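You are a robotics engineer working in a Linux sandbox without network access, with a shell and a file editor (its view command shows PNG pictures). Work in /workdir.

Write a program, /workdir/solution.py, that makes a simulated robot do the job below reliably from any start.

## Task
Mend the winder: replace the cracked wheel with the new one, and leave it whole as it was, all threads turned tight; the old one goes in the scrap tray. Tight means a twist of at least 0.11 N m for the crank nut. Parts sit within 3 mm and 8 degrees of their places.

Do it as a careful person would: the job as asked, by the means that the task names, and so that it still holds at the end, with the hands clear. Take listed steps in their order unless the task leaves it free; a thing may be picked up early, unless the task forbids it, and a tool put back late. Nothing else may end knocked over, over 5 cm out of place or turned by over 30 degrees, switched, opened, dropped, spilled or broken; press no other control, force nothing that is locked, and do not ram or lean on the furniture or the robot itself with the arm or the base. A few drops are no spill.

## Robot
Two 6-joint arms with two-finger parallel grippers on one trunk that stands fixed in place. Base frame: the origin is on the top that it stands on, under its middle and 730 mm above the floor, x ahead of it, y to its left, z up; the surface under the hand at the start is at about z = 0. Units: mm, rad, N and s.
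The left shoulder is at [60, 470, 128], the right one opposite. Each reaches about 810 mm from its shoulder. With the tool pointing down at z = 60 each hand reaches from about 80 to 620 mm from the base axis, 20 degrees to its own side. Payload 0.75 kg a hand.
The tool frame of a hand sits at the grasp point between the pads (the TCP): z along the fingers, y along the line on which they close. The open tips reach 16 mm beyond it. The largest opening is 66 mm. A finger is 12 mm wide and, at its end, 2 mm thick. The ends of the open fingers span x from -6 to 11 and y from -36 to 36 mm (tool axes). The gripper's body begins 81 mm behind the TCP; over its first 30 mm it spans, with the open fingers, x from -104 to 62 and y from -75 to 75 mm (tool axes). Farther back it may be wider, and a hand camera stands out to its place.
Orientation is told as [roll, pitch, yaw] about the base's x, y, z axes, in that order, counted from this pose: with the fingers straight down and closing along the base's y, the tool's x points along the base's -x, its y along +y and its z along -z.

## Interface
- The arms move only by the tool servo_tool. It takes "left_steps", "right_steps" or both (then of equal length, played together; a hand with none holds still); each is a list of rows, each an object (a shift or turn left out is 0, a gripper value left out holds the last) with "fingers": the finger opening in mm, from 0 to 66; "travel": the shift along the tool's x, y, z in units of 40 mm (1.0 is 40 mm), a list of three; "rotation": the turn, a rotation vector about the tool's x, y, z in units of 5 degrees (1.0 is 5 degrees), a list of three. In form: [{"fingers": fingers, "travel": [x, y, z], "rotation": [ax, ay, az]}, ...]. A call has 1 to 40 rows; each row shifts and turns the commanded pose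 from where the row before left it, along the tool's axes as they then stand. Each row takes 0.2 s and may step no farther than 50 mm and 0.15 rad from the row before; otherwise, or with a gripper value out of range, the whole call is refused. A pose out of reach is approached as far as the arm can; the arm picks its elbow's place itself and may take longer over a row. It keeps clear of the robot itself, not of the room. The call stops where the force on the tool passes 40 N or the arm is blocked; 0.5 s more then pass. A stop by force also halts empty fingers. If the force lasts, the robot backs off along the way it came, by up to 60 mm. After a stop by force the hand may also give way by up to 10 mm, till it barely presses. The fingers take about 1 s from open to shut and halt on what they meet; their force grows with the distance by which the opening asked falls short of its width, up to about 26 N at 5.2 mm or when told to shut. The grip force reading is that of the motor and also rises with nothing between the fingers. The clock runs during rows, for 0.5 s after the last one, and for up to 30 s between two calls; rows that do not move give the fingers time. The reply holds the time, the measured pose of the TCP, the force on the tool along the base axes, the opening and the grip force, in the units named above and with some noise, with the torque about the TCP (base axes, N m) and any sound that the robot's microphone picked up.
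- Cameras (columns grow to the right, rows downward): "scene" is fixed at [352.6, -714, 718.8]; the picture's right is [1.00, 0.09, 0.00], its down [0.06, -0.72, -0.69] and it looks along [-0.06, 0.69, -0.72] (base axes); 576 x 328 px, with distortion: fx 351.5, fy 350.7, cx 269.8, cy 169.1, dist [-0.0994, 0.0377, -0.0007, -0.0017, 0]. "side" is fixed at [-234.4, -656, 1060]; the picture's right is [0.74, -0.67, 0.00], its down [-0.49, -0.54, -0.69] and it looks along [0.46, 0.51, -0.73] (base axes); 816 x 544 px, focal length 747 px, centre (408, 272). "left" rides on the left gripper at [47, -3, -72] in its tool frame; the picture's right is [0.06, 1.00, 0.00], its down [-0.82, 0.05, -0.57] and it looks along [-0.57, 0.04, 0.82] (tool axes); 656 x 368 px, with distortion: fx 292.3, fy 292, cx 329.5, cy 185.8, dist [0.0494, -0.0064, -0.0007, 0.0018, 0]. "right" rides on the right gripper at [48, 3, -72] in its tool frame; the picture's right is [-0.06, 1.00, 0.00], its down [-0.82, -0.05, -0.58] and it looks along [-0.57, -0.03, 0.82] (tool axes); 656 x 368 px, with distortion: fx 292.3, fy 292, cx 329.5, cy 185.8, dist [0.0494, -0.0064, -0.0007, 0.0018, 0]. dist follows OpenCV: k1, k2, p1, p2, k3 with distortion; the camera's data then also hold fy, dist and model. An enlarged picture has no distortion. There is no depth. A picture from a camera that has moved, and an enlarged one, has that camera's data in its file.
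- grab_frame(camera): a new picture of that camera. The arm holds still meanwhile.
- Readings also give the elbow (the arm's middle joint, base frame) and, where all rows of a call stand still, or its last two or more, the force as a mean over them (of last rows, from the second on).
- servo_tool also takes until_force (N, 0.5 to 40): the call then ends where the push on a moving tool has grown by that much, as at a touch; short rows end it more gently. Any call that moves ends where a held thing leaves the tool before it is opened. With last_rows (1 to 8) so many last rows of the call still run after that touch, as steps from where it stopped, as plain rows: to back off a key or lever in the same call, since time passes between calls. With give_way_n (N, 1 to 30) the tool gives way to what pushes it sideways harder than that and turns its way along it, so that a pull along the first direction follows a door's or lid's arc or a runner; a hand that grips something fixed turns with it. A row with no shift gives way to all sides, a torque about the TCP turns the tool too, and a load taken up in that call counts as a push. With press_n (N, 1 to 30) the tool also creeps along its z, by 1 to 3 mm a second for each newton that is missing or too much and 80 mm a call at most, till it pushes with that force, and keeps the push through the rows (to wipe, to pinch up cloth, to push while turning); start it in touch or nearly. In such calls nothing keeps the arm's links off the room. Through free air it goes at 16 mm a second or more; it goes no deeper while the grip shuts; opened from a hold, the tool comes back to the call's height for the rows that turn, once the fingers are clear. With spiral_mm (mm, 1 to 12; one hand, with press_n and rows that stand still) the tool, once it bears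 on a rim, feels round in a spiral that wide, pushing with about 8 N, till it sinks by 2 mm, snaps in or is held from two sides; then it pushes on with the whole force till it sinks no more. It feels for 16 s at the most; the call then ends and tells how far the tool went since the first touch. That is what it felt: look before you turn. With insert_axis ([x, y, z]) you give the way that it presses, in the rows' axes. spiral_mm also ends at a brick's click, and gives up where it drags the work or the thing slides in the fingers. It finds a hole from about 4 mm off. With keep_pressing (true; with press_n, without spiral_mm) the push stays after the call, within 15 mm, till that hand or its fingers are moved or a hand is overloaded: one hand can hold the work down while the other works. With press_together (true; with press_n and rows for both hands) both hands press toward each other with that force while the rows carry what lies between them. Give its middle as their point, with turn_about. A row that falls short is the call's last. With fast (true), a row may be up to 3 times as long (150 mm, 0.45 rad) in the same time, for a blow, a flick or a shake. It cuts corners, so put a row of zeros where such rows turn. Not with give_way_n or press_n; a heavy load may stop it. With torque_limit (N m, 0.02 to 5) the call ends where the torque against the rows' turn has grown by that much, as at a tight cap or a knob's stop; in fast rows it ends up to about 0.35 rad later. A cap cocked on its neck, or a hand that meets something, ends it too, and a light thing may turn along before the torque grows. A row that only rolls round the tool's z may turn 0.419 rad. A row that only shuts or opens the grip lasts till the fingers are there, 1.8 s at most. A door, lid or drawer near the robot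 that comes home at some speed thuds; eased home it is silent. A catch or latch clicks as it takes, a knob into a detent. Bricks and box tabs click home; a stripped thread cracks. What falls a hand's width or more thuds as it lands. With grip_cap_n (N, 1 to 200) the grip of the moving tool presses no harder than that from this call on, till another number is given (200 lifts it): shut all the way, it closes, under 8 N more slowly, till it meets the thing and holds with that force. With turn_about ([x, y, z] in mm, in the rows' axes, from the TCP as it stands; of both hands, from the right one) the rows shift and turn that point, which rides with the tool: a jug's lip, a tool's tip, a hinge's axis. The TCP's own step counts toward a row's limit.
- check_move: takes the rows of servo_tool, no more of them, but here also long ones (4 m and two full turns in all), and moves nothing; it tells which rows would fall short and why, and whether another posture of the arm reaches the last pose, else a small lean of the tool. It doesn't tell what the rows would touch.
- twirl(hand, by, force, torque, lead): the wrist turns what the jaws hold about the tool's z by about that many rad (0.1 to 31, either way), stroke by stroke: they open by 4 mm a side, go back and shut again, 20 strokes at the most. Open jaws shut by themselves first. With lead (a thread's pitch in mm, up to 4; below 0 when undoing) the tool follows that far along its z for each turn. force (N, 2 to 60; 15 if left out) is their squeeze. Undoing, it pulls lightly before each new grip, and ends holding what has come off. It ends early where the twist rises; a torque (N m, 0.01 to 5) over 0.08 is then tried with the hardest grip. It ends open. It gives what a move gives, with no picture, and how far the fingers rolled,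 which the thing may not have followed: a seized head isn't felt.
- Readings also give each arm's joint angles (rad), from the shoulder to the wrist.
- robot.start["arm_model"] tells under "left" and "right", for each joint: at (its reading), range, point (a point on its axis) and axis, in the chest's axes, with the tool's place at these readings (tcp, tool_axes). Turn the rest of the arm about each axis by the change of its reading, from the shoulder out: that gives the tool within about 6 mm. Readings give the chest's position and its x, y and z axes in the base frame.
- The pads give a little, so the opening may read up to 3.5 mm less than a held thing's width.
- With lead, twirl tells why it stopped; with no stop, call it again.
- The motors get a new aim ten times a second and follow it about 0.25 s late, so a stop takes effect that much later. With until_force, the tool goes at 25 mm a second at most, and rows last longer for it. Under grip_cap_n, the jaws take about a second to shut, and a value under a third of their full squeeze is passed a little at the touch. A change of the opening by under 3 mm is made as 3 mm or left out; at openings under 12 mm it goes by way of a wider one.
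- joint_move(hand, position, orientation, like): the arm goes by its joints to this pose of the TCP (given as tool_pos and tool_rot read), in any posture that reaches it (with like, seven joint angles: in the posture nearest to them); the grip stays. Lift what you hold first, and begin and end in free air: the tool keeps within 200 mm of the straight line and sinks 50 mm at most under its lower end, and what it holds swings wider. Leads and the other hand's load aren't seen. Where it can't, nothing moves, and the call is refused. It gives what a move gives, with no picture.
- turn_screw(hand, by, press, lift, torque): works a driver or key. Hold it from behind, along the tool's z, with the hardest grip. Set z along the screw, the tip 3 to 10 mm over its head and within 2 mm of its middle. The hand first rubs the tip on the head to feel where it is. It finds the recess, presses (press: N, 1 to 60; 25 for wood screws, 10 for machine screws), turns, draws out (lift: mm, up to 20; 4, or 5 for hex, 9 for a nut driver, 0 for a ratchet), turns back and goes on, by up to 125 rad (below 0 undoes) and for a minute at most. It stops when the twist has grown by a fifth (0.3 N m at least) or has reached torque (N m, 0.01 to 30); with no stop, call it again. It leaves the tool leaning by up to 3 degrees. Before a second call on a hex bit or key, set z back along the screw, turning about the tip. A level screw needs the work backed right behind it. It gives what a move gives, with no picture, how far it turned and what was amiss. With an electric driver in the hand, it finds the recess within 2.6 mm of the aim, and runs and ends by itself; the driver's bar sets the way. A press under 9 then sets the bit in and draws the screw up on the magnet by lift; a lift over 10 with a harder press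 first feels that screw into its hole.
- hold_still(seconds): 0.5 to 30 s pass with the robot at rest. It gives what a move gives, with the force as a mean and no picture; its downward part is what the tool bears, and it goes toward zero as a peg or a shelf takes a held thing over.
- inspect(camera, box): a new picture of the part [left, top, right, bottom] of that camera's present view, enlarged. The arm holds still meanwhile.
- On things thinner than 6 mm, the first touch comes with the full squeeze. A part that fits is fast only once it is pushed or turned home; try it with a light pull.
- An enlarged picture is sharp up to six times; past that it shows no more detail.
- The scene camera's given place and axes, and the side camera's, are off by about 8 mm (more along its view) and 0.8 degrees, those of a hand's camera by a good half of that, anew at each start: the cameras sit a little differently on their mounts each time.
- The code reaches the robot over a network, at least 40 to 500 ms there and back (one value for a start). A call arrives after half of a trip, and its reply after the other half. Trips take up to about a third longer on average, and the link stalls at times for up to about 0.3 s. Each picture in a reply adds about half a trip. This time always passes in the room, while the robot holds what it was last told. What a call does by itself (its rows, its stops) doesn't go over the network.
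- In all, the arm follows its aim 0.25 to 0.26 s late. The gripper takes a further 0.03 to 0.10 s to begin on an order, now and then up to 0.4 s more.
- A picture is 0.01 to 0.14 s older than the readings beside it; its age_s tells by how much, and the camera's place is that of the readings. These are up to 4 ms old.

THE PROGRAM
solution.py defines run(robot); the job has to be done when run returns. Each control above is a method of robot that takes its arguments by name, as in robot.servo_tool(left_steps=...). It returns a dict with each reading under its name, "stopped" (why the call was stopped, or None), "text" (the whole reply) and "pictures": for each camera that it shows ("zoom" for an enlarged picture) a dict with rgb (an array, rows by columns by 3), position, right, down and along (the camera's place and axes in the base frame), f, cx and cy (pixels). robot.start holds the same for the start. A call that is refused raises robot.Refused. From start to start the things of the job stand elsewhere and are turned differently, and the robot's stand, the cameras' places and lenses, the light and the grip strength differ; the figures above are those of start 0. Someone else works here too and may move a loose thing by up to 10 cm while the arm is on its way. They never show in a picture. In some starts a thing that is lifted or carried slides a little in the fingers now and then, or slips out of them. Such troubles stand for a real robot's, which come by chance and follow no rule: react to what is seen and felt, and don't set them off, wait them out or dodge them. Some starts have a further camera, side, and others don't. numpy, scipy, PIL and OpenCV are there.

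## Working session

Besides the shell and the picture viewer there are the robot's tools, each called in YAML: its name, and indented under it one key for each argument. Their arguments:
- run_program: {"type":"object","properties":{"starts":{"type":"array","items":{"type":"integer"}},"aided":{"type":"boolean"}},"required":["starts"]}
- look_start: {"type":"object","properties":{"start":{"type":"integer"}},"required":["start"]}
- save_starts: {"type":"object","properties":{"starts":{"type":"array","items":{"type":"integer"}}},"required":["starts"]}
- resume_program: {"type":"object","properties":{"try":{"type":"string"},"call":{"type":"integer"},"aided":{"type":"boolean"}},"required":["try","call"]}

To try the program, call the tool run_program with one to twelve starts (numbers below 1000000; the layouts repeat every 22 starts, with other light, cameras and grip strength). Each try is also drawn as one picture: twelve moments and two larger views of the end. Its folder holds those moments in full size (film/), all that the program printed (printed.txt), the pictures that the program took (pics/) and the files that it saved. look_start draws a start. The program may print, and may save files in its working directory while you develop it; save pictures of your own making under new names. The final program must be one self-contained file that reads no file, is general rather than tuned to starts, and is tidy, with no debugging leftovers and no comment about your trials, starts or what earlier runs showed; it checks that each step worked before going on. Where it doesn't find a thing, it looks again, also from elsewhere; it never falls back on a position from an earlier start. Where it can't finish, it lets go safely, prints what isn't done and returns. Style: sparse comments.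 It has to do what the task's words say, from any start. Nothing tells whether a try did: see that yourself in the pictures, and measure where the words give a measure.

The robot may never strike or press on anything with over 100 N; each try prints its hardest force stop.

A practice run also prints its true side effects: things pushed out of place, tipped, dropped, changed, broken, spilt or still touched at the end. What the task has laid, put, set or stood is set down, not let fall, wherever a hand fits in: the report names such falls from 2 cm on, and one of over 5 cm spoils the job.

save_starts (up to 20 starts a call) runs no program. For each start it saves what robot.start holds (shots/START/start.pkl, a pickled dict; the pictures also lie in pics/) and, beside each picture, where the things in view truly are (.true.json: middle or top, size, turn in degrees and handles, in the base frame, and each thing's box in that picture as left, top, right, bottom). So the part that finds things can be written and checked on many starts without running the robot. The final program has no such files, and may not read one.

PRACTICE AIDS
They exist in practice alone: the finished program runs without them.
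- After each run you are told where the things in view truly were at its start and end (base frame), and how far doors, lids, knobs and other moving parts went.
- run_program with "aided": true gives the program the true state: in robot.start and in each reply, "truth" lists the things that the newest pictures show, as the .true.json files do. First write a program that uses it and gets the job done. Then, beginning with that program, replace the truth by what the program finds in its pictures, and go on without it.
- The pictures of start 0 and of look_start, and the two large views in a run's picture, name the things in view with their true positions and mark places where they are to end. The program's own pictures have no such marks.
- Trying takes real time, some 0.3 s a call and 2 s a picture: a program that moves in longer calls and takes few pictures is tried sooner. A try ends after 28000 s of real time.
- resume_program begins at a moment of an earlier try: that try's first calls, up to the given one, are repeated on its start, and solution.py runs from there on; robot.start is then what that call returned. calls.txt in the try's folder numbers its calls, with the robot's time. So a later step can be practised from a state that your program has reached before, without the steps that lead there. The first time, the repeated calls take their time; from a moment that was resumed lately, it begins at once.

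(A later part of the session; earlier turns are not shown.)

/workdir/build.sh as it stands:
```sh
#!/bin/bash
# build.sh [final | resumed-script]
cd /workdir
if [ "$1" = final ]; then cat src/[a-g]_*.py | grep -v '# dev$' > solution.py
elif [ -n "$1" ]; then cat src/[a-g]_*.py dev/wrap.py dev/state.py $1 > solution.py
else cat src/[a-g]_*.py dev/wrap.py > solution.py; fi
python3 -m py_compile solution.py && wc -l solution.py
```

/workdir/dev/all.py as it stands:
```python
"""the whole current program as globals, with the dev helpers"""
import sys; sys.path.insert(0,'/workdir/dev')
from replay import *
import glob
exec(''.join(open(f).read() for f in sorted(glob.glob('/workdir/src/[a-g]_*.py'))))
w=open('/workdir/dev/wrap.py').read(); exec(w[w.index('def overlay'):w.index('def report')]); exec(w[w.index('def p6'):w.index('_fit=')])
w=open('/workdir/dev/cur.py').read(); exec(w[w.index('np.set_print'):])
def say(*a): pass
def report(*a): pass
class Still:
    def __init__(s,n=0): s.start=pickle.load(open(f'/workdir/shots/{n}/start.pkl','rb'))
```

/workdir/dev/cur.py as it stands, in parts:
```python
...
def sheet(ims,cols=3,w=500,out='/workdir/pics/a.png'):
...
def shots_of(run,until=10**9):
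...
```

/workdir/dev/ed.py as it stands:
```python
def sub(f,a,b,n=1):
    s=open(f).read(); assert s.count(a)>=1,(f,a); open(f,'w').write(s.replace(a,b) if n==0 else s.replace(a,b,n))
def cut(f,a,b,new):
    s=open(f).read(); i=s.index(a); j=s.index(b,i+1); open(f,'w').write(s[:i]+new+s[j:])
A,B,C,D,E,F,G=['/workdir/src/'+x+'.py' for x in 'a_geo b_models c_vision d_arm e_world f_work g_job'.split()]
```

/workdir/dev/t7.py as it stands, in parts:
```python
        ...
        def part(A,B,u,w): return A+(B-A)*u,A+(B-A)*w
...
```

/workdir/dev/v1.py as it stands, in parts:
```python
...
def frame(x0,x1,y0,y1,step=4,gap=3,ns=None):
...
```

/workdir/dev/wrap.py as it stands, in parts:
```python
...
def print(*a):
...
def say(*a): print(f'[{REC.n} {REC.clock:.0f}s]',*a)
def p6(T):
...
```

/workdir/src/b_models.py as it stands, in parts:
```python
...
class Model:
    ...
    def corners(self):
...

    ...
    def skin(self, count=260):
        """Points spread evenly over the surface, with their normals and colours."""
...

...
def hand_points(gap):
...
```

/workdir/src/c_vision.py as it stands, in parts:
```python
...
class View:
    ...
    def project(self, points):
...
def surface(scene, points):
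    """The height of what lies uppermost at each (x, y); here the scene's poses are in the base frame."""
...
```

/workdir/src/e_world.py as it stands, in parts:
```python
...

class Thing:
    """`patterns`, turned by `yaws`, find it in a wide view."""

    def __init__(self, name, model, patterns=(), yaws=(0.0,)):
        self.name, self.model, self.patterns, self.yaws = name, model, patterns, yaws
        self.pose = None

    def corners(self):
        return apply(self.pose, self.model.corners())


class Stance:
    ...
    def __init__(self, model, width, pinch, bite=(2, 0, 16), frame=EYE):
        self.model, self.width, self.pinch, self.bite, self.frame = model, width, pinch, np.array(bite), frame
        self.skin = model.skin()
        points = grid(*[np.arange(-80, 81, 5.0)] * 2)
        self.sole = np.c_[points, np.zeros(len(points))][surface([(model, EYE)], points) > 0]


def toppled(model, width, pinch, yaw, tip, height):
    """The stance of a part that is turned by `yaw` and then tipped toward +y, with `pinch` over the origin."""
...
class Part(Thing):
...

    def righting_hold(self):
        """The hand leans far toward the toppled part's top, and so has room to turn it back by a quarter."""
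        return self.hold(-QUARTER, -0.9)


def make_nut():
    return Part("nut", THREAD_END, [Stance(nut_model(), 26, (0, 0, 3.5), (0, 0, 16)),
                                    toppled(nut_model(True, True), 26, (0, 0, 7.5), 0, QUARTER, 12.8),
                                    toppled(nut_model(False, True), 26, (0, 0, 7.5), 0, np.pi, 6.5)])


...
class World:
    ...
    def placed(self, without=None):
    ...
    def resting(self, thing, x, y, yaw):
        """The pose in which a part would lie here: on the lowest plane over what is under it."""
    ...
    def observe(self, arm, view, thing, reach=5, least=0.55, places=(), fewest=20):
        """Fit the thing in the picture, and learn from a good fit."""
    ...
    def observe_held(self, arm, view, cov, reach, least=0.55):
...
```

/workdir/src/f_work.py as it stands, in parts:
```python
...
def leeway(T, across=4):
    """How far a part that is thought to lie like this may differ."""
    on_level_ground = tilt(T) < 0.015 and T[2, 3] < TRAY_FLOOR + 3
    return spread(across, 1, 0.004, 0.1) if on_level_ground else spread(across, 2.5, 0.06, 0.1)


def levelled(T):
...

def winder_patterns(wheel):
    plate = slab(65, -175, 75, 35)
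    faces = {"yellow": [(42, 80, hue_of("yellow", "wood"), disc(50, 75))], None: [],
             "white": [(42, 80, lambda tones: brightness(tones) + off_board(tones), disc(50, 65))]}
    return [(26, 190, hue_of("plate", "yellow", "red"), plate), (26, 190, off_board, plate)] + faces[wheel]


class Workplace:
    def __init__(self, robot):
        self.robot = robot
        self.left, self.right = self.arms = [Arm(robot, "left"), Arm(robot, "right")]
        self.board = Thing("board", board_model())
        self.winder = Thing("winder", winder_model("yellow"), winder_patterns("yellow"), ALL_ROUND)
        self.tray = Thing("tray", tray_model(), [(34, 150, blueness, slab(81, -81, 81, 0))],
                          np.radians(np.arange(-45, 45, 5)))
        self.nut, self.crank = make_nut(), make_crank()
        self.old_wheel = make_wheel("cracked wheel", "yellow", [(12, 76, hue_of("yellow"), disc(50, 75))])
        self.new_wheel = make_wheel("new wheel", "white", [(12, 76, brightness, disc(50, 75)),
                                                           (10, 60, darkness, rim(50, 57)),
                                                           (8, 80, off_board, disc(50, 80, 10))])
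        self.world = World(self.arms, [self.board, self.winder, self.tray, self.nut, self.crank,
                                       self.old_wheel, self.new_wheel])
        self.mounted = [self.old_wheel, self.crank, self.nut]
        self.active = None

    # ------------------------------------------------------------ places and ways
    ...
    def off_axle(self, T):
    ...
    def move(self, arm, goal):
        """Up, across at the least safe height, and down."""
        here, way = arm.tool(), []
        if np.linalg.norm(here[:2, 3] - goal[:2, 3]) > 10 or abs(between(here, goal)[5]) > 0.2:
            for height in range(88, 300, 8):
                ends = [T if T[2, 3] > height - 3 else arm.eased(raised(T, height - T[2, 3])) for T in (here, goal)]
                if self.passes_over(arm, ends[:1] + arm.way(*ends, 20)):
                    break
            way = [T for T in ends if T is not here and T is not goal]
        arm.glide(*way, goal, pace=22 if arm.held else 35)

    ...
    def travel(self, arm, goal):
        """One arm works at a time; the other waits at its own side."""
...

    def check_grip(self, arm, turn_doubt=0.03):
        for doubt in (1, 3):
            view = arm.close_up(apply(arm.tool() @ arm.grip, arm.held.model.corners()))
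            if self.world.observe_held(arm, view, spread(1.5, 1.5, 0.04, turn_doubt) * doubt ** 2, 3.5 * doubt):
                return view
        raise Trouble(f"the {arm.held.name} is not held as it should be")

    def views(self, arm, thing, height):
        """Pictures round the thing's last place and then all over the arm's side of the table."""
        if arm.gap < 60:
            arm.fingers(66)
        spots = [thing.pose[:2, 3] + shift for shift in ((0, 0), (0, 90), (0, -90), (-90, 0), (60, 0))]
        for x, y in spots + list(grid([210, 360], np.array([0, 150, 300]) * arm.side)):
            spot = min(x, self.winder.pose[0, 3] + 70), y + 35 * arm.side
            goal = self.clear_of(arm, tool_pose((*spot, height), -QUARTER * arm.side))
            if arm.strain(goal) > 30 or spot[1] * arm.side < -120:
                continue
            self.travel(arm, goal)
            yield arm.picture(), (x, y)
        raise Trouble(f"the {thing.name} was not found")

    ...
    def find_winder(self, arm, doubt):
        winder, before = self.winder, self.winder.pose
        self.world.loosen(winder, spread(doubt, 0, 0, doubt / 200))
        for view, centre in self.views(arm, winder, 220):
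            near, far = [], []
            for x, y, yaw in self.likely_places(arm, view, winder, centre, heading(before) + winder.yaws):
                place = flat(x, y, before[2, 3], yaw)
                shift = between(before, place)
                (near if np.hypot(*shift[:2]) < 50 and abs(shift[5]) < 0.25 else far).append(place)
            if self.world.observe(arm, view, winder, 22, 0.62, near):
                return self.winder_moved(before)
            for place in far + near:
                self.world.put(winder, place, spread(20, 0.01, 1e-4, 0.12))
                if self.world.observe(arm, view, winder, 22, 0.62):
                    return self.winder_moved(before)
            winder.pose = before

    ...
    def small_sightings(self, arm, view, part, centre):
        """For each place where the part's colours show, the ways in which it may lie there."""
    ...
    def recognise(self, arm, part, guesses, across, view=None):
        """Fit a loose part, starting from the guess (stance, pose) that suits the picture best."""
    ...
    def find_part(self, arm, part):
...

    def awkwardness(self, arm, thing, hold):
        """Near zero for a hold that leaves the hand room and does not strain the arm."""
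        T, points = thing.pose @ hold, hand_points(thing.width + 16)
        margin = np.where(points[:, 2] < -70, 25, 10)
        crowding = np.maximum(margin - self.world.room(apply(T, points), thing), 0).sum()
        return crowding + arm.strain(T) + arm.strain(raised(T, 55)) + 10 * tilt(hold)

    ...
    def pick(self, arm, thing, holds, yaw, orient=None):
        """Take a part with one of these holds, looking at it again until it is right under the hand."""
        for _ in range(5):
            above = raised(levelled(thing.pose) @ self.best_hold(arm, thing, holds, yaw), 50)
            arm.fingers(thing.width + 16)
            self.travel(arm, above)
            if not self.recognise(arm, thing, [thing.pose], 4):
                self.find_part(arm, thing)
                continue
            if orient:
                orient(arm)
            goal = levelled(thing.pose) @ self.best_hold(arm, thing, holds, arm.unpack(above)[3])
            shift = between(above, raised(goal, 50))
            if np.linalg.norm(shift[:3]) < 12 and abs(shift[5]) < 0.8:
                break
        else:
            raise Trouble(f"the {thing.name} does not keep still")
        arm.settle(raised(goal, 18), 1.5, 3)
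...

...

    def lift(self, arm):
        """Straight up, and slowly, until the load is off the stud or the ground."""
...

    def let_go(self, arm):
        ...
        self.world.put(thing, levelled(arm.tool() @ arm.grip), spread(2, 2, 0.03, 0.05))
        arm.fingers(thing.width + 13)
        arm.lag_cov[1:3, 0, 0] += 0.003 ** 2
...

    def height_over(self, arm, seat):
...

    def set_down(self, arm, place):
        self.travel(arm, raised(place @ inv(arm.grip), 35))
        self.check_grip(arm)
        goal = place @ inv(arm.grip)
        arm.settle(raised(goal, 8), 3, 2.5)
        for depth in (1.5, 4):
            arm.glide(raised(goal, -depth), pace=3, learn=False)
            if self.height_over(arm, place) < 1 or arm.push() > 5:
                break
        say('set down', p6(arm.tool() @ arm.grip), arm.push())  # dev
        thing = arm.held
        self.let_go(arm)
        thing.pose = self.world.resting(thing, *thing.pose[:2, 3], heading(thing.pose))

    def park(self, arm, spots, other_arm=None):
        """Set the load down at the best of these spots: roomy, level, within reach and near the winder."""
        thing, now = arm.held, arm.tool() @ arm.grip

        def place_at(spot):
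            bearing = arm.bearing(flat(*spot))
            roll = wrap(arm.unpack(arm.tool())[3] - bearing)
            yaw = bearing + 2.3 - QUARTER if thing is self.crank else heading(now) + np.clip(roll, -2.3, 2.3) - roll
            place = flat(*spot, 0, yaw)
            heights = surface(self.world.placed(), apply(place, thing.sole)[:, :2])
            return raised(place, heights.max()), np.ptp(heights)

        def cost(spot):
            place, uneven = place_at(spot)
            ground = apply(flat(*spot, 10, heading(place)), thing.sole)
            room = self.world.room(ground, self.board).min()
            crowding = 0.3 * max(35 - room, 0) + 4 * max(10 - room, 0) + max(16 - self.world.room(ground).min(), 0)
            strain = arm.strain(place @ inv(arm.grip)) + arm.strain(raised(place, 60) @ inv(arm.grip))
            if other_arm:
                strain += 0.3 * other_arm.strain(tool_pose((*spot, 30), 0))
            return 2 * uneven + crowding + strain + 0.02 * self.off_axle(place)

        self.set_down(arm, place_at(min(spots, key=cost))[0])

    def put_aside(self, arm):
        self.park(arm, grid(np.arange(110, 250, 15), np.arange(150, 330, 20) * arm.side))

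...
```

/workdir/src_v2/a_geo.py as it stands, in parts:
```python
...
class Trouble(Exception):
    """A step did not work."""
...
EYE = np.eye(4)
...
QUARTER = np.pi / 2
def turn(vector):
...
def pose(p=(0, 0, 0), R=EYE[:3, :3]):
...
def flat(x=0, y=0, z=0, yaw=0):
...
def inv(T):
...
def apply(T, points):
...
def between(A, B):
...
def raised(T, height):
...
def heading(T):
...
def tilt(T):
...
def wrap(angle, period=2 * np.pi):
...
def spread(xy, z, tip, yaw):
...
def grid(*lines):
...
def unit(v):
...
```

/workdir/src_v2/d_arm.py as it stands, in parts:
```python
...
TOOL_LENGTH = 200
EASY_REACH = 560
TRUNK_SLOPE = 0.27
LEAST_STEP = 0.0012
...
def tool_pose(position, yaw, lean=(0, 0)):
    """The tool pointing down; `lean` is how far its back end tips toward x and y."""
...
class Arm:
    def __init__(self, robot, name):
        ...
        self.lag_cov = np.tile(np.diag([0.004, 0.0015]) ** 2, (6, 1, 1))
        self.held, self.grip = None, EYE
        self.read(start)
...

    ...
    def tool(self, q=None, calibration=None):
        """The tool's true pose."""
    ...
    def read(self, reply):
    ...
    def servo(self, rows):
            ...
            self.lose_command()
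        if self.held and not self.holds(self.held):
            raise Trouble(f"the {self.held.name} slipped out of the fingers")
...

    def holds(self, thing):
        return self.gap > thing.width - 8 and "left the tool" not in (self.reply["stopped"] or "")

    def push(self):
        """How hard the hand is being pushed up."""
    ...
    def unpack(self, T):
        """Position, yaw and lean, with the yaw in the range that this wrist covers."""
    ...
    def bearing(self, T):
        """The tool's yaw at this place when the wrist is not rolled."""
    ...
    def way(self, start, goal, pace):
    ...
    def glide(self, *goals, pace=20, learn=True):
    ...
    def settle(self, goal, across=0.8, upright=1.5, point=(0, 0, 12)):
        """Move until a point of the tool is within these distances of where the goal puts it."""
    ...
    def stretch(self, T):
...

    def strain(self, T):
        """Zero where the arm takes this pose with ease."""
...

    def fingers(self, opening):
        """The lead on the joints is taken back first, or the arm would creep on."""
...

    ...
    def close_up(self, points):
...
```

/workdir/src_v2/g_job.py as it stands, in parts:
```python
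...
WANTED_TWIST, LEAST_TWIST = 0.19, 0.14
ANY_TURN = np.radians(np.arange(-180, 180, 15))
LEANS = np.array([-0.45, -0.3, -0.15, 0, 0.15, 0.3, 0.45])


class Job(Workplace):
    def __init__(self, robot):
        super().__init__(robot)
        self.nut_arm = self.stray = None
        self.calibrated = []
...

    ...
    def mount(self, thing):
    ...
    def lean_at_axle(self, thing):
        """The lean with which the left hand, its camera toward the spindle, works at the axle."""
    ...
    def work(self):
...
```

```bash
cd /workdir && cat > /tmp/e1.py <<'EOF'
exec(open('/workdir/dev/ed.py').read())
# arm
sub(D,"EASY_REACH = 560\n","EASY_REACH, FULL_REACH = 560, 606\n")
sub(D,"self.held, self.grip = None, EYE","self.held, self.grip, self.held_width = None, EYE, 0")
sub(D,"if self.held and not self.holds(self.held):","if self.held and not self.holds():")
sub(D,"""    def holds(self, thing):
        return self.gap > thing.width - 8 and "left the tool" not in (self.reply["stopped"] or "")
""","""    def holds(self):
        return bool(self.held) and self.gap > self.held_width - 8 and "left the tool" not in str(self.reply["stopped"])
""")
cut(D,"    def strain(self, T):","    def fingers(self, opening):",'''    def wrist(self, T):
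        """The wrist's roll in this pose, and the sine of its downward bend."""
        x, y, z = unit(apply(T, [0, 0, -TOOL_LENGTH]) - self.shoulder)
        forearm = turn([0, 0, np.arctan2(y, x)]) @ turn([0, np.arccos(min(self.stretch(T) / FULL_REACH, 1))
                                                         - np.arcsin(z), 0])
        hinge = np.cross(forearm[:, 0], T[:3, 2])
        rough = self.unpack(T)[3] - self.bearing(T)
        return rough + wrap(np.arctan2(-hinge @ T[:3, 0], hinge @ T[:3, 1]) - rough), hinge @ forearm[:, 1]

    def strain(self, T):
        """Zero where the arm takes this pose with ease."""
        roll, bend = self.wrist(T)
        return (max(self.stretch(T) - EASY_REACH, 0) + 2 * self.crowding(T)
                + 200 * max(abs(roll) - 2.85, 0) + 300 * max(0.35 - bend, 0))

''')
# parts
cut(E,"    def righting_hold(self):","def make_nut():",'''    def holds(self, leans=LEANS):
        yaws = ANY_TURN if self.stance.is_round else [QUARTER, -QUARTER]
        return [self.hold(*each) for each in grid(yaws, leans)]

    def righting_holds(self):
        """The hand leans far toward the toppled part's top, and so has room to turn it back by a quarter."""
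        return [self.hold(yaw - QUARTER, -RIGHTING_LEAN) for yaw in (ANY_TURN if self.stance.is_round else [0])]

    def tip_back(self, hold):
        """Take the next stance; gives its frame in that of the last one."""
        upright = hold @ inv(self.hold(-QUARTER, -RIGHTING_LEAN)) @ self.stance.frame
        self.lie(1 if self.stance.is_round else 0)
        return upright @ inv(self.stance.frame)


''')
sub(E,"""        self.skin = model.skin()
""","""        self.skin = model.skin()
        self.is_round = abs(frame[2, 2]) > 0.9 and model.solids[0][2]
""")
sub(E,"class Thing:",'''ANY_TURN = np.radians(np.arange(-180, 180, 15))
LEANS = np.array([-0.45, -0.3, -0.15, 0, 0.15, 0.3, 0.45])
RIGHTING_LEAN = 0.9


class Thing:''')
sub(G,"""ANY_TURN = np.radians(np.arange(-180, 180, 15))
LEANS = np.array([-0.45, -0.3, -0.15, 0, 0.15, 0.3, 0.45])
""","")
# workplace
sub(F,"        self.active = None\n","        self.active = self.stray = None\n")
sub(G,"self.nut_arm = self.stray = None","self.nut_arm = None")
sub(F,"abs(between(here, goal)[5]) > 0.2:","np.linalg.norm(between(here, goal)[3:]) > 0.3:")
sub(F,"else spread(across, 2.5, 0.06, 0.1)","else spread(across, 4, 0.08, 0.1)")
cut(F,"    def check_grip(self, arm, turn_doubt=0.03):","    def views(",'''    def sees_grip(self, arm, turn_doubt=0.03):
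        for doubt in (1, 3):
            view = arm.close_up(apply(arm.tool() @ arm.grip, arm.held.model.corners()))
            if self.world.observe_held(arm, view, spread(1.5, 1.5, 0.04, turn_doubt) * doubt ** 2, 3.5 * doubt):
                return True
        return False

    def check_grip(self, arm, turn_doubt=0.03):
        if not self.sees_grip(arm, turn_doubt):
            raise Trouble(f"the {arm.held.name} is not held as it should be")

''')
cut(F,"    def awkwardness(self, arm, thing, hold):","    def lift(self, arm):",'''    def awkwardness(self, arm, thing, hold, place=None):
        """Near zero for a hold that leaves the hand room and does not strain the arm."""
        T, points = (thing.pose if place is None else place) @ hold, hand_points(thing.width + 16)
        margin = np.where(points[:, 2] < -70, 25, 10)
        crowding = np.maximum(margin - self.world.room(apply(T, points), thing), 0).sum()
        return crowding + arm.strain(T) + arm.strain(raised(T, 55)) + 10 * tilt(hold)

    def best_hold(self, arm, thing, holds, yaw):
        def cost(hold):
            return self.awkwardness(arm, thing, hold) + abs(arm.unpack(thing.pose @ hold)[3] - yaw)

        if thing.toppled:
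            righting, holds = min(thing.righting_holds(), key=cost), thing.holds()
            if cost(righting) < 35:
                return righting
        return min(holds, key=cost)

    def pick(self, arm, thing, holds, yaw, orient=None):
        """Take a part with one of these holds, looking at it again until it is right under the hand."""
        for _ in range(5):
            above = backed_off(levelled(thing.pose) @ self.best_hold(arm, thing, holds, yaw))
            arm.fingers(thing.width + 16)
            self.travel(arm, above)
            seen = self.recognise(arm, thing, [(thing.toppled, thing.pose)], 4)
            if not seen:
                self.find_part(arm, thing)
            if thing.toppled and thing is not self.stray:
                self.stray = thing
                raise Trouble(f"the {thing.name} has toppled")
            if seen and orient:
                orient(arm)
            hold = self.best_hold(arm, thing, holds, arm.unpack(above)[3])
            goal = levelled(thing.pose) @ hold
            shift = between(above, backed_off(goal))
            if seen and np.linalg.norm(shift[:3]) < 12 + 10 * tilt(hold) and np.linalg.norm(shift[3:]) < 0.8:
                break
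        else:
            raise Trouble(f"the {thing.name} does not keep still")
        if arm.gap < thing.width + 12:
            arm.fingers(thing.width + 16)
        arm.settle(raised(goal, 18), 1.5, 3)
        arm.settle(goal, 1, 1)
        say('pick', between(goal, arm.tool()))  # dev
        arm.fingers(0)
        if abs(arm.gap - thing.width + 1.5) > 4:
            raise Trouble(f"the fingers missed the {thing.name}")
        self.carry(arm, thing, inv(arm.tool()) @ levelled(thing.pose))
        self.lift(arm)
        if tilt(hold) > RIGHTING_LEAN - 0.1:
            arm.grip = arm.grip @ thing.tip_back(hold)

    def carry(self, arm, thing, grip):
        arm.held, arm.grip, arm.held_width, thing.pose = thing, grip, thing.width, None
        arm.grip[1, 3] = 0
        arm.lag_cov[1:3, 0, 0] += 0.003 ** 2
        if thing in self.mounted:
            self.mounted.remove(thing)

''')
sub(F,"arm.fingers(thing.width + 13)","arm.fingers(arm.held_width + 13)")
sub(F,"def winder_patterns(wheel):",'''def backed_off(tool):
    return raised(tool @ pose((0, 0, -30)), 20)


def winder_patterns(wheel):''')
cut(F,"    def set_down(self, arm, place):","    def put_aside(self, arm):",'''    def set_down(self, arm, place):
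        """Where the grip cannot be seen, the load is lowered by feel from higher up."""
        self.travel(arm, raised(place @ inv(arm.grip), 35))
        heights = [-1.5, -4] if tilt(arm.grip) < 0.55 and self.sees_grip(arm) else np.arange(16, -9, -3.5)
        goal = place @ inv(arm.grip)
        arm.settle(raised(goal, max(heights[0] + 6, 8)), 3, 2.5)
        for wanted in heights:
            arm.glide(raised(goal, wanted), pace=3, learn=False)
            height = self.height_over(arm, place)
            say('set down', p6(arm.tool() @ arm.grip), wanted, round(height, 1), arm.push())  # dev
            if height < 1 or (height > wanted + 1.5 and arm.push() > 5):
                break
        thing = arm.held
        self.let_go(arm)
        thing.pose = self.world.resting(thing, *thing.pose[:2, 3], heading(thing.pose))

    def park(self, arm, spots, other_arm=None):
        """Set the load down at the best of these spots: roomy, level, near the winder and easy to take up again."""
        thing, hold = arm.held, inv(arm.grip)
        holds = [hold] + thing.righting_holds()[:bool(thing.toppled)] + [thing.hold(QUARTER)] * (thing is self.crank
                                                                                               and not thing.toppled)
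        middle = flat(*-thing.sole.mean(0))

        def ground_cost(place):
            ground = apply(raised(place, 10), thing.sole)
            room = self.world.room(ground, self.board).min()
            crowding = 0.3 * max(35 - room, 0) + 4 * max(10 - room, 0) + max(16 - self.world.room(ground).min(), 0)
            strain = 0.3 * other_arm.strain(tool_pose(place[:3, 3] + [0, 0, 30], 0)) if other_arm else 0
            return 2 * np.ptp(surface(self.world.placed(), ground[:, :2])) + crowding + strain + 0.02 * self.off_axle(place)

        def cost(place):
            turned = arm.unpack(place @ hold)[3] - arm.unpack(arm.tool())[3]
            return ground_cost(place) + 0.3 * abs(turned) + sum(
                self.awkwardness(arm, thing, each, place) + 5 * max(abs(arm.wrist(place @ each)[0]) - 2.3, 0)
                for each in holds)

        def easiest(spot):
            places = [flat(*spot, 0, heading(arm.tool() @ arm.grip) + yaw) @ middle for yaw in ANY_TURN]
            return min(places, key=cost)

        self.set_down(arm, None)

''')
EOF
echo
```

```text
(no output)
```

```bash
cd /workdir && python3 - <<'EOF'
s=open('/tmp/e1.py').read()
i=s.index('    def park(self, arm, spots, other_arm=None):')
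s=s[:i]+'''    def park(self, arm, spots, other_arm=None):
        """Set the load down at the best of these spots: roomy, level, near the winder and easy to take up again."""
        thing, hold, tool = arm.held, inv(arm.grip), arm.tool()
        later = thing.righting_holds() if thing.toppled else [thing.hold(QUARTER) if thing is self.crank else hold]
        holds = [hold, max(later, key=lambda each: each[:3, 1] @ hold[:3, 1])]

        def effort(place):
            twisted = max(abs(arm.wrist(place @ each)[0]) for each in holds)
            return 5 * max(twisted - 2.3, 0) + 0.3 * abs(arm.unpack(place @ hold)[3] - arm.unpack(tool)[3])

        def place_at(spot):
            place = min((flat(*spot, 0, heading(tool @ arm.grip) + yaw) for yaw in ANY_TURN),
                        key=lambda place: effort(place) + sum(arm.strain(place @ each) for each in holds))
            heights = surface(self.world.placed(), apply(place, thing.sole)[:, :2])
            return raised(place, heights.max()), np.ptp(heights)

        def cost(spot):
            place, uneven = place_at(spot)
            ground = apply(flat(*spot, 10, heading(place)), thing.sole)
            room = self.world.room(ground, self.board).min()
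            crowding = 0.3 * max(35 - room, 0) + 4 * max(10 - room, 0) + max(16 - self.world.room(ground).min(), 0)
            strain = np.mean([self.awkwardness(arm, thing, each, place) for each in holds])
            if other_arm:
                strain += 0.3 * other_arm.strain(tool_pose((*spot, 30), 0))
            return 2 * uneven + crowding + strain + 0.02 * self.off_axle(place)

        self.set_down(arm, place_at(min(spots, key=cost))[0])

\'\'\')
'''
s=s.replace('''        if arm.gap < thing.width + 12:
            arm.fingers(thing.width + 16)
''','')
s=s.replace("< 12 + 10 * tilt(hold) and","< 12 and")
s=s.replace('''def best_hold(self, arm, thing, holds, yaw):''','def best_hold(self, arm, thing, yaw, holds):')
s=s.replace('''            righting, holds = min(thing.righting_holds(), key=cost), thing.holds()
            if cost(righting) < 35:
                return righting
        return min(holds, key=cost)
''','''            righting = min(thing.righting_holds(), key=cost)
            if cost(righting) < 35:
                return righting
        return min(holds or thing.holds(), key=cost)
''')
s=s.replace("def pick(self, arm, thing, holds, yaw, orient=None):","def pick(self, arm, thing, yaw, holds=None, orient=None):")
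s=s.replace("Take a part with one of these holds, looking at it again until it is right under the hand.","Take a part, with the hand near this yaw, looking at it again until it is right under the hand.")
s=s.replace("self.best_hold(arm, thing, holds, yaw))","self.best_hold(arm, thing, yaw, holds))").replace("self.best_hold(arm, thing, holds, arm.unpack(above)[3])","self.best_hold(arm, thing, arm.unpack(above)[3], holds)")
s=s.replace('''        self.is_round = abs(frame[2, 2]) > 0.9 and model.solids[0][2]
''','''        at, _, is_round, _ = model.solids[0]
        self.is_round = is_round and tilt(at) < 0.1
''')
s+='''
sub(G,"self.pick(arm, nut, [nut.hold(a) for a in ANY_TURN], yaw)","self.pick(arm, nut, yaw, nut.holds([0]))")
sub(G,"self.pick(arm, crank, [hold], QUARTER)","self.pick(arm, crank, QUARTER, [hold])")
sub(G,"        holds = [wheel.hold(*h) for h in grid(ANY_TURN, LEANS)]\\n","")
sub(G,"for hold in holds) > 20:","for hold in wheel.holds()) > 20:")
sub(G,"self.pick(self.left, wheel, holds, QUARTER if","self.pick(self.left, wheel, QUARTER if")
sub(G,"self.pick(self.right, wheel, holds, 0)","self.pick(self.right, wheel, 0)")
sub(G,"self.pick(arm, wheel, [wheel.hold(k * QUARTER, lean) for k in range(4)], QUARTER / 2, self.square_up)","self.pick(arm, wheel, QUARTER / 2, [wheel.hold(k * QUARTER, lean) for k in range(4)], self.square_up)")
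sub(G,"self.pick(arm, crank, [crank.hold(QUARTER, self.lean_at_axle(crank))], QUARTER)","self.pick(arm, crank, QUARTER, [crank.hold(QUARTER, self.lean_at_axle(crank))])")
sub(G,"if arm.held and arm.holds(arm.held):","if arm.holds():",0)
cut(G,"        if thing is self.nut and self.off_axle(thing.pose) < 5:","    def work(self):",\'\'\'        if thing is self.nut and not thing.toppled and self.off_axle(thing.pose) < 5:
            self.mount(thing)
        elif thing in (self.nut, self.crank) or not lies_free:
            for _ in range(5):
                self.pick(arm, thing, -QUARTER * arm.side)
                self.put_aside(arm)
                if not thing.toppled:
                    break
            else:
                raise Trouble(f"the {thing.name} does not stand up")
        self.stray = None

\'\'\')
sub(G,"Find the part that fell, and move it if it is in the way.","Find the part that fell; move it if it is in the way, and stand it up if it has toppled.")
sub(G,"default=0) < 5:","default=0) < 8:")
sub(G,\'\'\'            raise Trouble("the nut does not get tight")\'\'\',\'\'\'            self.stray = self.nut
            raise Trouble("the nut does not get tight")\'\'\')
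sub(F,"def views(self, arm, thing, height):","def views(self, arm, thing, height, aside=(0, 0)):")
sub(F,"spots = [thing.pose[:2, 3] + shift for","spots = [thing.pose[:2, 3] + aside + shift for")
sub(F,"self.views(arm, winder, 220):","self.views(arm, winder, 220, (0, 50 * (arm.side - 1))):")
'''
open('/tmp/e1.py','w').write(s)
EOF
python3 /tmp/e1.py && ./build.sh && for r in runs/035_*; do echo $r $(grep -h "see winder" $r/log.txt $r/printed.txt 2>/dev/null | sed -E 's/^\[([0-9]+) .*n ([0-9]+) share ([0-9.]+).*/\1:\2\/\3/'); done
```

```text
2018 solution.py
runs/035_start120 8:346/0.95 10:189/0.95 13:146/0.95 71:167/0.93
runs/035_start121 8:328/0.93 10:197/0.98 13:156/0.91 64:198/0.97 81:102/0.89 83:73/0.91 121:58/0.86 143:158/0.99 154:117/1.00 177:122/0.89 266:189/0.96
runs/035_start122 8:350/0.96 10:205/0.97 13:161/0.98 90:197/0.96 198:58/0.93 219:162/1.00 229:112/1.00 255:139/0.99 302:172/0.99 319:169/0.98 401:174/0.98 417:172/0.99 815:358/0.98 818:175/1.00 1244:341/0.97
runs/035_start123 8:370/0.97 10:188/0.96 13:160/0.97 63:193/0.96 137:60/0.98 153:155/0.99 177:112/1.00 232:130/0.98 315:194/0.97
runs/035_start124 8:351/0.96 10:186/0.94 13:153/0.96 63:186/0.95 140:61/1.00 160:146/0.99 171:104/1.00 195:136/1.00 284:191/0.95
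runs/035_start125 8:179/0.90 10:176/0.95 13:91/0.96 75:294/0.95 77:185/0.96 80:136/0.93 149:63/0.94 169:160/0.99 182:80/1.00 246:99/1.00 331:163/0.96
runs/035_start126 8:360/0.96 10:185/0.94 13:147/0.90 75:186/0.95 92:42/0.52 92:34/0.33 92:39/0.64 94:26/0.25 94:114/0.96 143:8/0.17 143:12/0.28 154:257/0.95 169:55/0.94 189:156/1.00 201:102/1.00 226:113/0.86 325:188/0.95
runs/035_start127 8:202/0.95 10:203/0.95 13:93/0.98 76:301/0.95 78:182/0.94 81:142/0.94 137:51/0.98 153:158/1.00 163:86/1.00 187:82/0.98 287:186/0.95
runs/035_start128 8:354/0.96 10:200/0.97 13:153/0.96 71:197/0.97 90:74/0.68 92:75/0.96 133:54/0.94 149:150/0.98 170:92/1.00 196:116/0.93 268:191/0.95
runs/035_start129 8:370/0.98 10:179/0.92 13:146/0.98 70:162/0.92 151:57/1.00 167:130/0.96 179:85/1.00 202:114/0.99 298:159/0.94
runs/035_start130 8:366/0.98 10:193/0.96 13:154/0.98 72:179/0.97 147:61/0.96 164:154/1.00 175:97/1.00 231:122/0.95 322:180/0.95
runs/035_start131 8:343/0.95 10:189/0.95 13:154/0.98 61:203/0.97 166:50/0.94 185:148/0.98 216:128/0.99 227:104/1.00 253:134/0.99 351:191/0.94
```

```bash
cd /workdir && python3 - <<'EOF'
exec(open('/workdir/dev/ed.py').read())
sub(F,"if self.world.observe(arm, view, winder, 22, 0.62, near):","if self.world.observe(arm, view, winder, 22, 0.7, near, 80):")
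sub(F,"if self.world.observe(arm, view, winder, 22, 0.62):","if self.world.observe(arm, view, winder, 22, 0.7, fewest=80):")
EOF
cat > dev/t40.py <<'EOF'
"""t40.py RUN PART N...: sightings in cached wide shots"""
exec(open('/workdir/dev/all.py').read())
import time
say=print
S=shots_of('runs/'+sys.argv[1])
job=Job(Still()); arm=job.left; part=getattr(job,sys.argv[2])
wide=[n for n,s in S.items() if s['view'].dist.any()]
print(wide)
ims=[]
for n in map(int,sys.argv[3:]):
    s=S[n]; arm.camera=lambda calibration=None:s['cam']
    for t in job.world.things: t.pose=s['poses'].get(t.name)
    t0=time.time(); v=s['view']
    im=cv2.resize(v.rgb[...,::-1].astype(np.uint8),None,fx=1.5,fy=1.5)
    print('shot',n,p6(s['tool']))
    for k,guesses in enumerate(job.small_sightings(arm,v,part,s['tool'][:2,3]-[0,35])):
        for i,T in guesses[:1] if k else guesses:
            for u in v.project(apply(inv(s['cam'])@T,part.stances[i].skin[0])): cv2.circle(im,tuple((u*1.5).astype(int).tolist()),1,[(0,255,0),(255,0,255),(255,0,0),(0,0,255)][i],-1)
    print('  t',round(time.time()-t0,1)); ims.append(im)
if ims: sheet(ims,2,900)
EOF
timeout 300 python3 dev/t40.py 035_start120 crank 83 86 89 92; grep -n "====\|Could" runs/035_start120/log.txt runs/035_start120/printed.txt | head -20
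```

```text
[8, 10, 13, 71, 85, 90, 95, 100, 105, 114, 119, 124]
runs/035_start120/printed.txt:1:[0 0s] ===== find the winder
runs/035_start120/printed.txt:12:[10 19s] ===== take the nut off
runs/035_start120/printed.txt:55:[68 134s] ===== take the crank off
runs/035_start120/printed.txt:66:Could not take the crank off at this go: the crank slipped out of the fingers.
runs/035_start120/printed.txt:67:[82 156s] ===== get back the part that fell
runs/035_start120/printed.txt:131:Could not get back the part that fell at this go: the crank was not found.
runs/035_start120/printed.txt:132:[165 286s] ===== get back the part that fell
runs/035_start120/printed.txt:174:Could not get back the part that fell at this go: the crank was not found.
runs/035_start120/printed.txt:175:[218 366s] ===== get back the part that fell
runs/035_start120/printed.txt:217:Could not get back the part that fell at this go: the crank was not found.
runs/035_start120/printed.txt:218:[271 445s] ===== get back the part that fell
runs/035_start120/printed.txt:260:Could not get back the part that fell at this go: the crank was not found.
runs/035_start120/printed.txt:261:[324 524s] ===== get back the part that fell
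runs/035_start120/printed.txt:303:Could not get back the part that fell at this go: the crank was not found.Traceback (most recent call last):
  File "/workdir/dev/t40.py", line 11, in <module>
    s=S[n]; arm.camera=lambda calibration=None:s['cam']
      ~^^^
KeyError: 83
grep: runs/035_start120/log.txt: No such file or directory
```

```bash
cd /workdir && timeout 300 python3 dev/t40.py 035_start120 crank 85 90 95 100 105 114
```

```text
[8, 10, 13, 71, 85, 90, 95, 100, 105, 114, 119, 124]
shot 85 [319.8  75.4 171.3] yaw -89.7 tip [ 0.3 -0.5]
sighting [(np.float64(0.44), 0, '[321.2  24.1  50.8] yaw 3.2 tip [ 0.3 30.7]'), (np.float64(0.33), 1, '[332.8  97.1  23.9] yaw -63.1 tip [ -2.  -31.1]')]
sighting [(np.float64(0.0), 0, '[508.5 134.   53.9] yaw -152.7 tip [0. 0.]'), (np.float64(0.0), 0, '[508.5 134.   95.5] yaw -152.7 tip [0. 0.]'), (np.float64(0.02), 1, '[501.1  77.7  55.2] yaw 144.3 tip [-6.5 -4.3]'), (np.float64(-0.01), 1, '[501.2  77.4  66.8] yaw 134.2 tip [0. 0.]'), (np.float64(0.0), 2, '[477.2 135.1  53.8] yaw 110.3 tip [0. 0.]'), (np.float64(0.0), 2, '[477.2 135.1  78.4] yaw 110.3 tip [0. 0.]'), (np.float64(0.0), 3, '[510.1 127.6  55.2] yaw 7.4 tip [16.3  4. ]'), (np.float64(0.0), 3, '[504.5 124.9  73.2] yaw -3.9 tip [0. 0.]')]
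sighting [(np.float64(0.44), 0, '[321.2  24.1  50.8] yaw 3.2 tip [ 0.3 30.7]'), (np.float64(0.33), 1, '[332.8  97.1  23.9] yaw -63.1 tip [ -2.  -31.1]')]
  t 3.8
shot 90 [320.4 164.7 178.9] yaw -89.9 tip [-0.3  0.3]
sighting [(np.float64(0.35), 0, '[319.   29.8  28.5] yaw 0.3 tip [ 4.4 -6.9]'), (np.float64(0.32), 0, '[321.8  32.   42. ] yaw 2.7 tip [0. 0.]'), (np.float64(0.24), 2, '[296.4  88.3  42.8] yaw 63.3 tip [21.9 12.3]'), (np.float64(0.32), 3, '[312.   95.7  44.1] yaw 19.1 tip [ -3.8 -28.7]')]
sighting [(np.float64(0.17), 0, '[318.9  41.6  32.4] yaw -175.1 tip [-10.6  11.3]'), (np.float64(0.12), 0, '[318.8  47.1  42. ] yaw -178.0 tip [0. 0.]'), (np.float64(0.18), 1, '[293.9 -10.7  41.6] yaw 99.6 tip [0.9 3.5]'), (np.float64(0.18), 1, '[294.3  -8.5  42. ] yaw 99.5 tip [0. 0.]'), (np.float64(0.17), 2, '[338.9  -8.6  42. ] yaw -105.9 tip [0. 0.]'), (np.float64(0.17), 2, '[338.8  -9.   42. ] yaw -105.9 tip [0. 0.]'), (np.float64(0.19), 3, '[327.7   8.7  38.6] yaw -165.7 tip [ 1.2 14.1]')]
sighting [(np.float64(0.35), 0, '[319.   29.8  28.5] yaw 0.3 tip [ 4.4 -6.9]'), (np.float64(0.32), 0, '[321.8  32.   42. ] yaw 2.7 tip [0. 0.]'), (np.float64(0.25), 1, '[327.9  87.8  37.9] yaw -62.9 tip [ 16.7 -23.6]'), (np.float64(0.24), 2, '[296.4  88.3  42.8] yaw 63.3 tip [21.9 12.3]'), (np.float64(0.32), 3, '[312.   95.7  44.1] yaw 19.1 tip [ -3.8 -28.7]')]
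  t 3.6
shot 95 [317.9 -15.6 172.3] yaw -90.1 tip [-4.3  7.8]
sighting [(np.float64(0.1), 0, '[439.7  25.2  26.9] yaw -85.8 tip [ -7.2 -38. ]'), (np.float64(0.0), 0, '[428.7  14.4   8. ] yaw -80.0 tip [0. 0.]'), (np.float64(0.1), 1, '[505.9 -10.7  32.1] yaw -170.0 tip [55.3 11.6]'), (np.float64(0.03), 1, '[487.6  -2.2  55.2] yaw 177.7 tip [0. 0.]'), (np.float64(0.09), 2, '[491.1   0.2  43.8] yaw -161.9 tip [18.4 -5. ]'), (np.float64(0.08), 2, '[485.9   1.9  50.1] yaw -154.0 tip [0. 0.]'), (np.float64(0.08), 3, '[492.9  -0.9  43.4] yaw -175.3 tip [11.  15.3]'), (np.float64(0.07), 3, '[490.9   3.1  47.5] yaw -169.5 tip [0. 0.]')]
sighting [(np.float64(0.16), 0, '[518.1 -71.4  32.7] yaw 147.5 tip [44.8  3.6]'), (np.float64(0.14), 1, '[ 492.9 -108.    40.4] yaw 119.2 tip [-20.8 -20.6]'), (np.float64(0.05), 3, '[486.8 -64.7  57.9] yaw -24.8 tip [ 6.7 14.7]')]
sighting [(np.float64(0.0), 0, '[ 438.8 -115.3   25.3] yaw -100.0 tip [0. 0.]'), (np.float64(0.0), 0, '[ 438.8 -115.3   20.3] yaw -100.0 tip [0. 0.]'), (np.float64(0.02), 1, '[468.4 -87.9  47.7] yaw 19.2 tip [-15.9 -19.7]'), (np.float64(0.01), 1, '[ 474.2 -102.3   40.5] yaw 13.1 tip [0. 0.]'), (np.float64(0.02), 2, '[480.5 -88.4  54.4] yaw 62.2 tip [-27.1 -16.9]'), (np.float64(0.01), 2, '[478.1 -93.2  52.1] yaw 60.9 tip [0. 0.]'), (np.float64(0.05), 3, '[486.8 -64.7  57.9] yaw -24.8 tip [ 6.7 14.7]'), (np.float64(0.02), 3, '[489.9 -60.4  55.2] yaw -13.1 tip [0. 0.]')]
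  t 3.0
shot 100 [230.3  74.5 176.3] yaw -90.0 tip [-0.1  0.5]
sighting [(np.float64(0.23), 0, '[336.8  50.7  39.1] yaw 27.9 tip [-5.9  0.5]'), (np.float64(0.21), 0, '[333.6  51.3  42. ] yaw 26.3 tip [0. 0.]'), (np.float64(0.28), 1, '[335.3  86.8  27.3] yaw -65.1 tip [ 6.6 13.7]'), (np.float64(0.26), 1, '[335.   92.9  42. ] yaw -64.4 tip [0. 0.]'), (np.float64(0.17), 2, '[310.1  89.7  33.7] yaw 60.0 tip [36.1  4. ]'), (np.float64(0.27), 3, '[332.3  83.7  27. ] yaw -59.6 tip [ 6.2 -7.1]'), (np.float64(0.22), 3, '[328.4  85.7  42. ] yaw -58.4 tip [0. 0.]')]
sighting [(np.float64(0.23), 0, '[336.8  50.7  39.1] yaw 27.9 tip [-5.9  0.5]'), (np.float64(0.21), 0, '[333.6  51.3  42. ] yaw 26.3 tip [0. 0.]'), (np.float64(0.28), 1, '[335.3  86.8  27.3] yaw -65.1 tip [ 6.6 13.7]'), (np.float64(0.26), 1, '[335.   92.9  42. ] yaw -64.4 tip [0. 0.]'), (np.float64(0.18), 2, '[354.6  16.5  39. ] yaw -84.4 tip [-6.1 -8.4]'), (np.float64(0.18), 2, '[352.7  16.5  42. ] yaw -84.6 tip [0. 0.]'), (np.float64(0.27), 3, '[330.5  84.6  28.2] yaw -63.6 tip [  7.3 -10.4]'), (np.float64(0.22), 3, '[330.2  84.1  42. ] yaw -63.0 tip [0. 0.]')]
  t 2.8
shot 105 [382.4  79.  174.9] yaw -90.0 tip [-0.  -0.1]
sighting [(np.float64(0.44), 0, '[304.3  27.3  32. ] yaw -6.2 tip [ 3.8 21.9]')]
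sighting [(np.float64(0.0), 0, '[532.3  12.1  78.4] yaw 73.0 tip [0. 0.]'), (np.float64(0.0), 0, '[532.3  12.1  79.3] yaw 73.0 tip [0. 0.]'), (np.float64(0.04), 1, '[476.1  61.3  50.8] yaw -15.5 tip [21.5  0.5]'), (np.float64(0.01), 1, '[484.   50.9  48.3] yaw -6.7 tip [0. 0.]'), (np.float64(0.02), 2, '[477.1   1.   75.4] yaw 143.9 tip [  6.5 -13.8]'), (np.float64(0.02), 2, '[481.6  -6.3  68.6] yaw 142.2 tip [0. 0.]'), (np.float64(0.03), 3, '[483.5  31.4  61. ] yaw 27.1 tip [-8.  28.4]'), (np.float64(0.01), 3, '[487.9  33.7  50.5] yaw 38.8 tip [0. 0.]')]
sighting [(np.float64(0.44), 0, '[304.3  27.3  32. ] yaw -6.2 tip [ 3.8 21.9]')]
  t 3.7
shot 114 [317.4  69.5 174.3] yaw -89.9 tip [-0.1 -0. ]
sighting [(np.float64(0.43), 0, '[319.3  22.2  33. ] yaw -0.1 tip [ 2.6 29.7]'), (np.float64(0.31), 0, '[323.3  27.8  42. ] yaw 4.4 tip [0. 0.]'), (np.float64(0.34), 1, '[336.1  97.3  20.3] yaw -63.4 tip [ -7.9 -28.3]')]
sighting [(np.float64(0.43), 0, '[319.3  22.2  33. ] yaw -0.1 tip [ 2.6 29.7]'), (np.float64(0.31), 0, '[323.3  27.8  42. ] yaw 4.4 tip [0. 0.]'), (np.float64(0.34), 1, '[336.1  97.3  20.3] yaw -63.4 tip [ -7.9 -28.3]')]
sighting [(np.float64(0.0), 0, '[463.2  -0.2  41.1] yaw -100.3 tip [  1.8 -11. ]'), (np.float64(0.0), 0, '[456.3   4.4  49.1] yaw -102.0 tip [0. 0.]'), (np.float64(0.06), 1, '[469.9  35.8  54.7] yaw -18.0 tip [17.9  6.1]'), (np.float64(0.05), 1, '[482.5  40.4  42.3] yaw -11.6 tip [0. 0.]'), (np.float64(0.06), 2, '[489.7  34.1  29.4] yaw -12.5 tip [5.8 2.9]'), (np.float64(0.05), 2, '[484.   37.4  39.2] yaw -7.2 tip [0. 0.]'), (np.float64(0.09), 3, '[487.8  22.2  40.7] yaw 6.7 tip [-4.3 -3.1]'), (np.float64(0.09), 3, '[481.3  23.9  47.7] yaw 11.8 tip [0. 0.]')]
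  t 3.8
```

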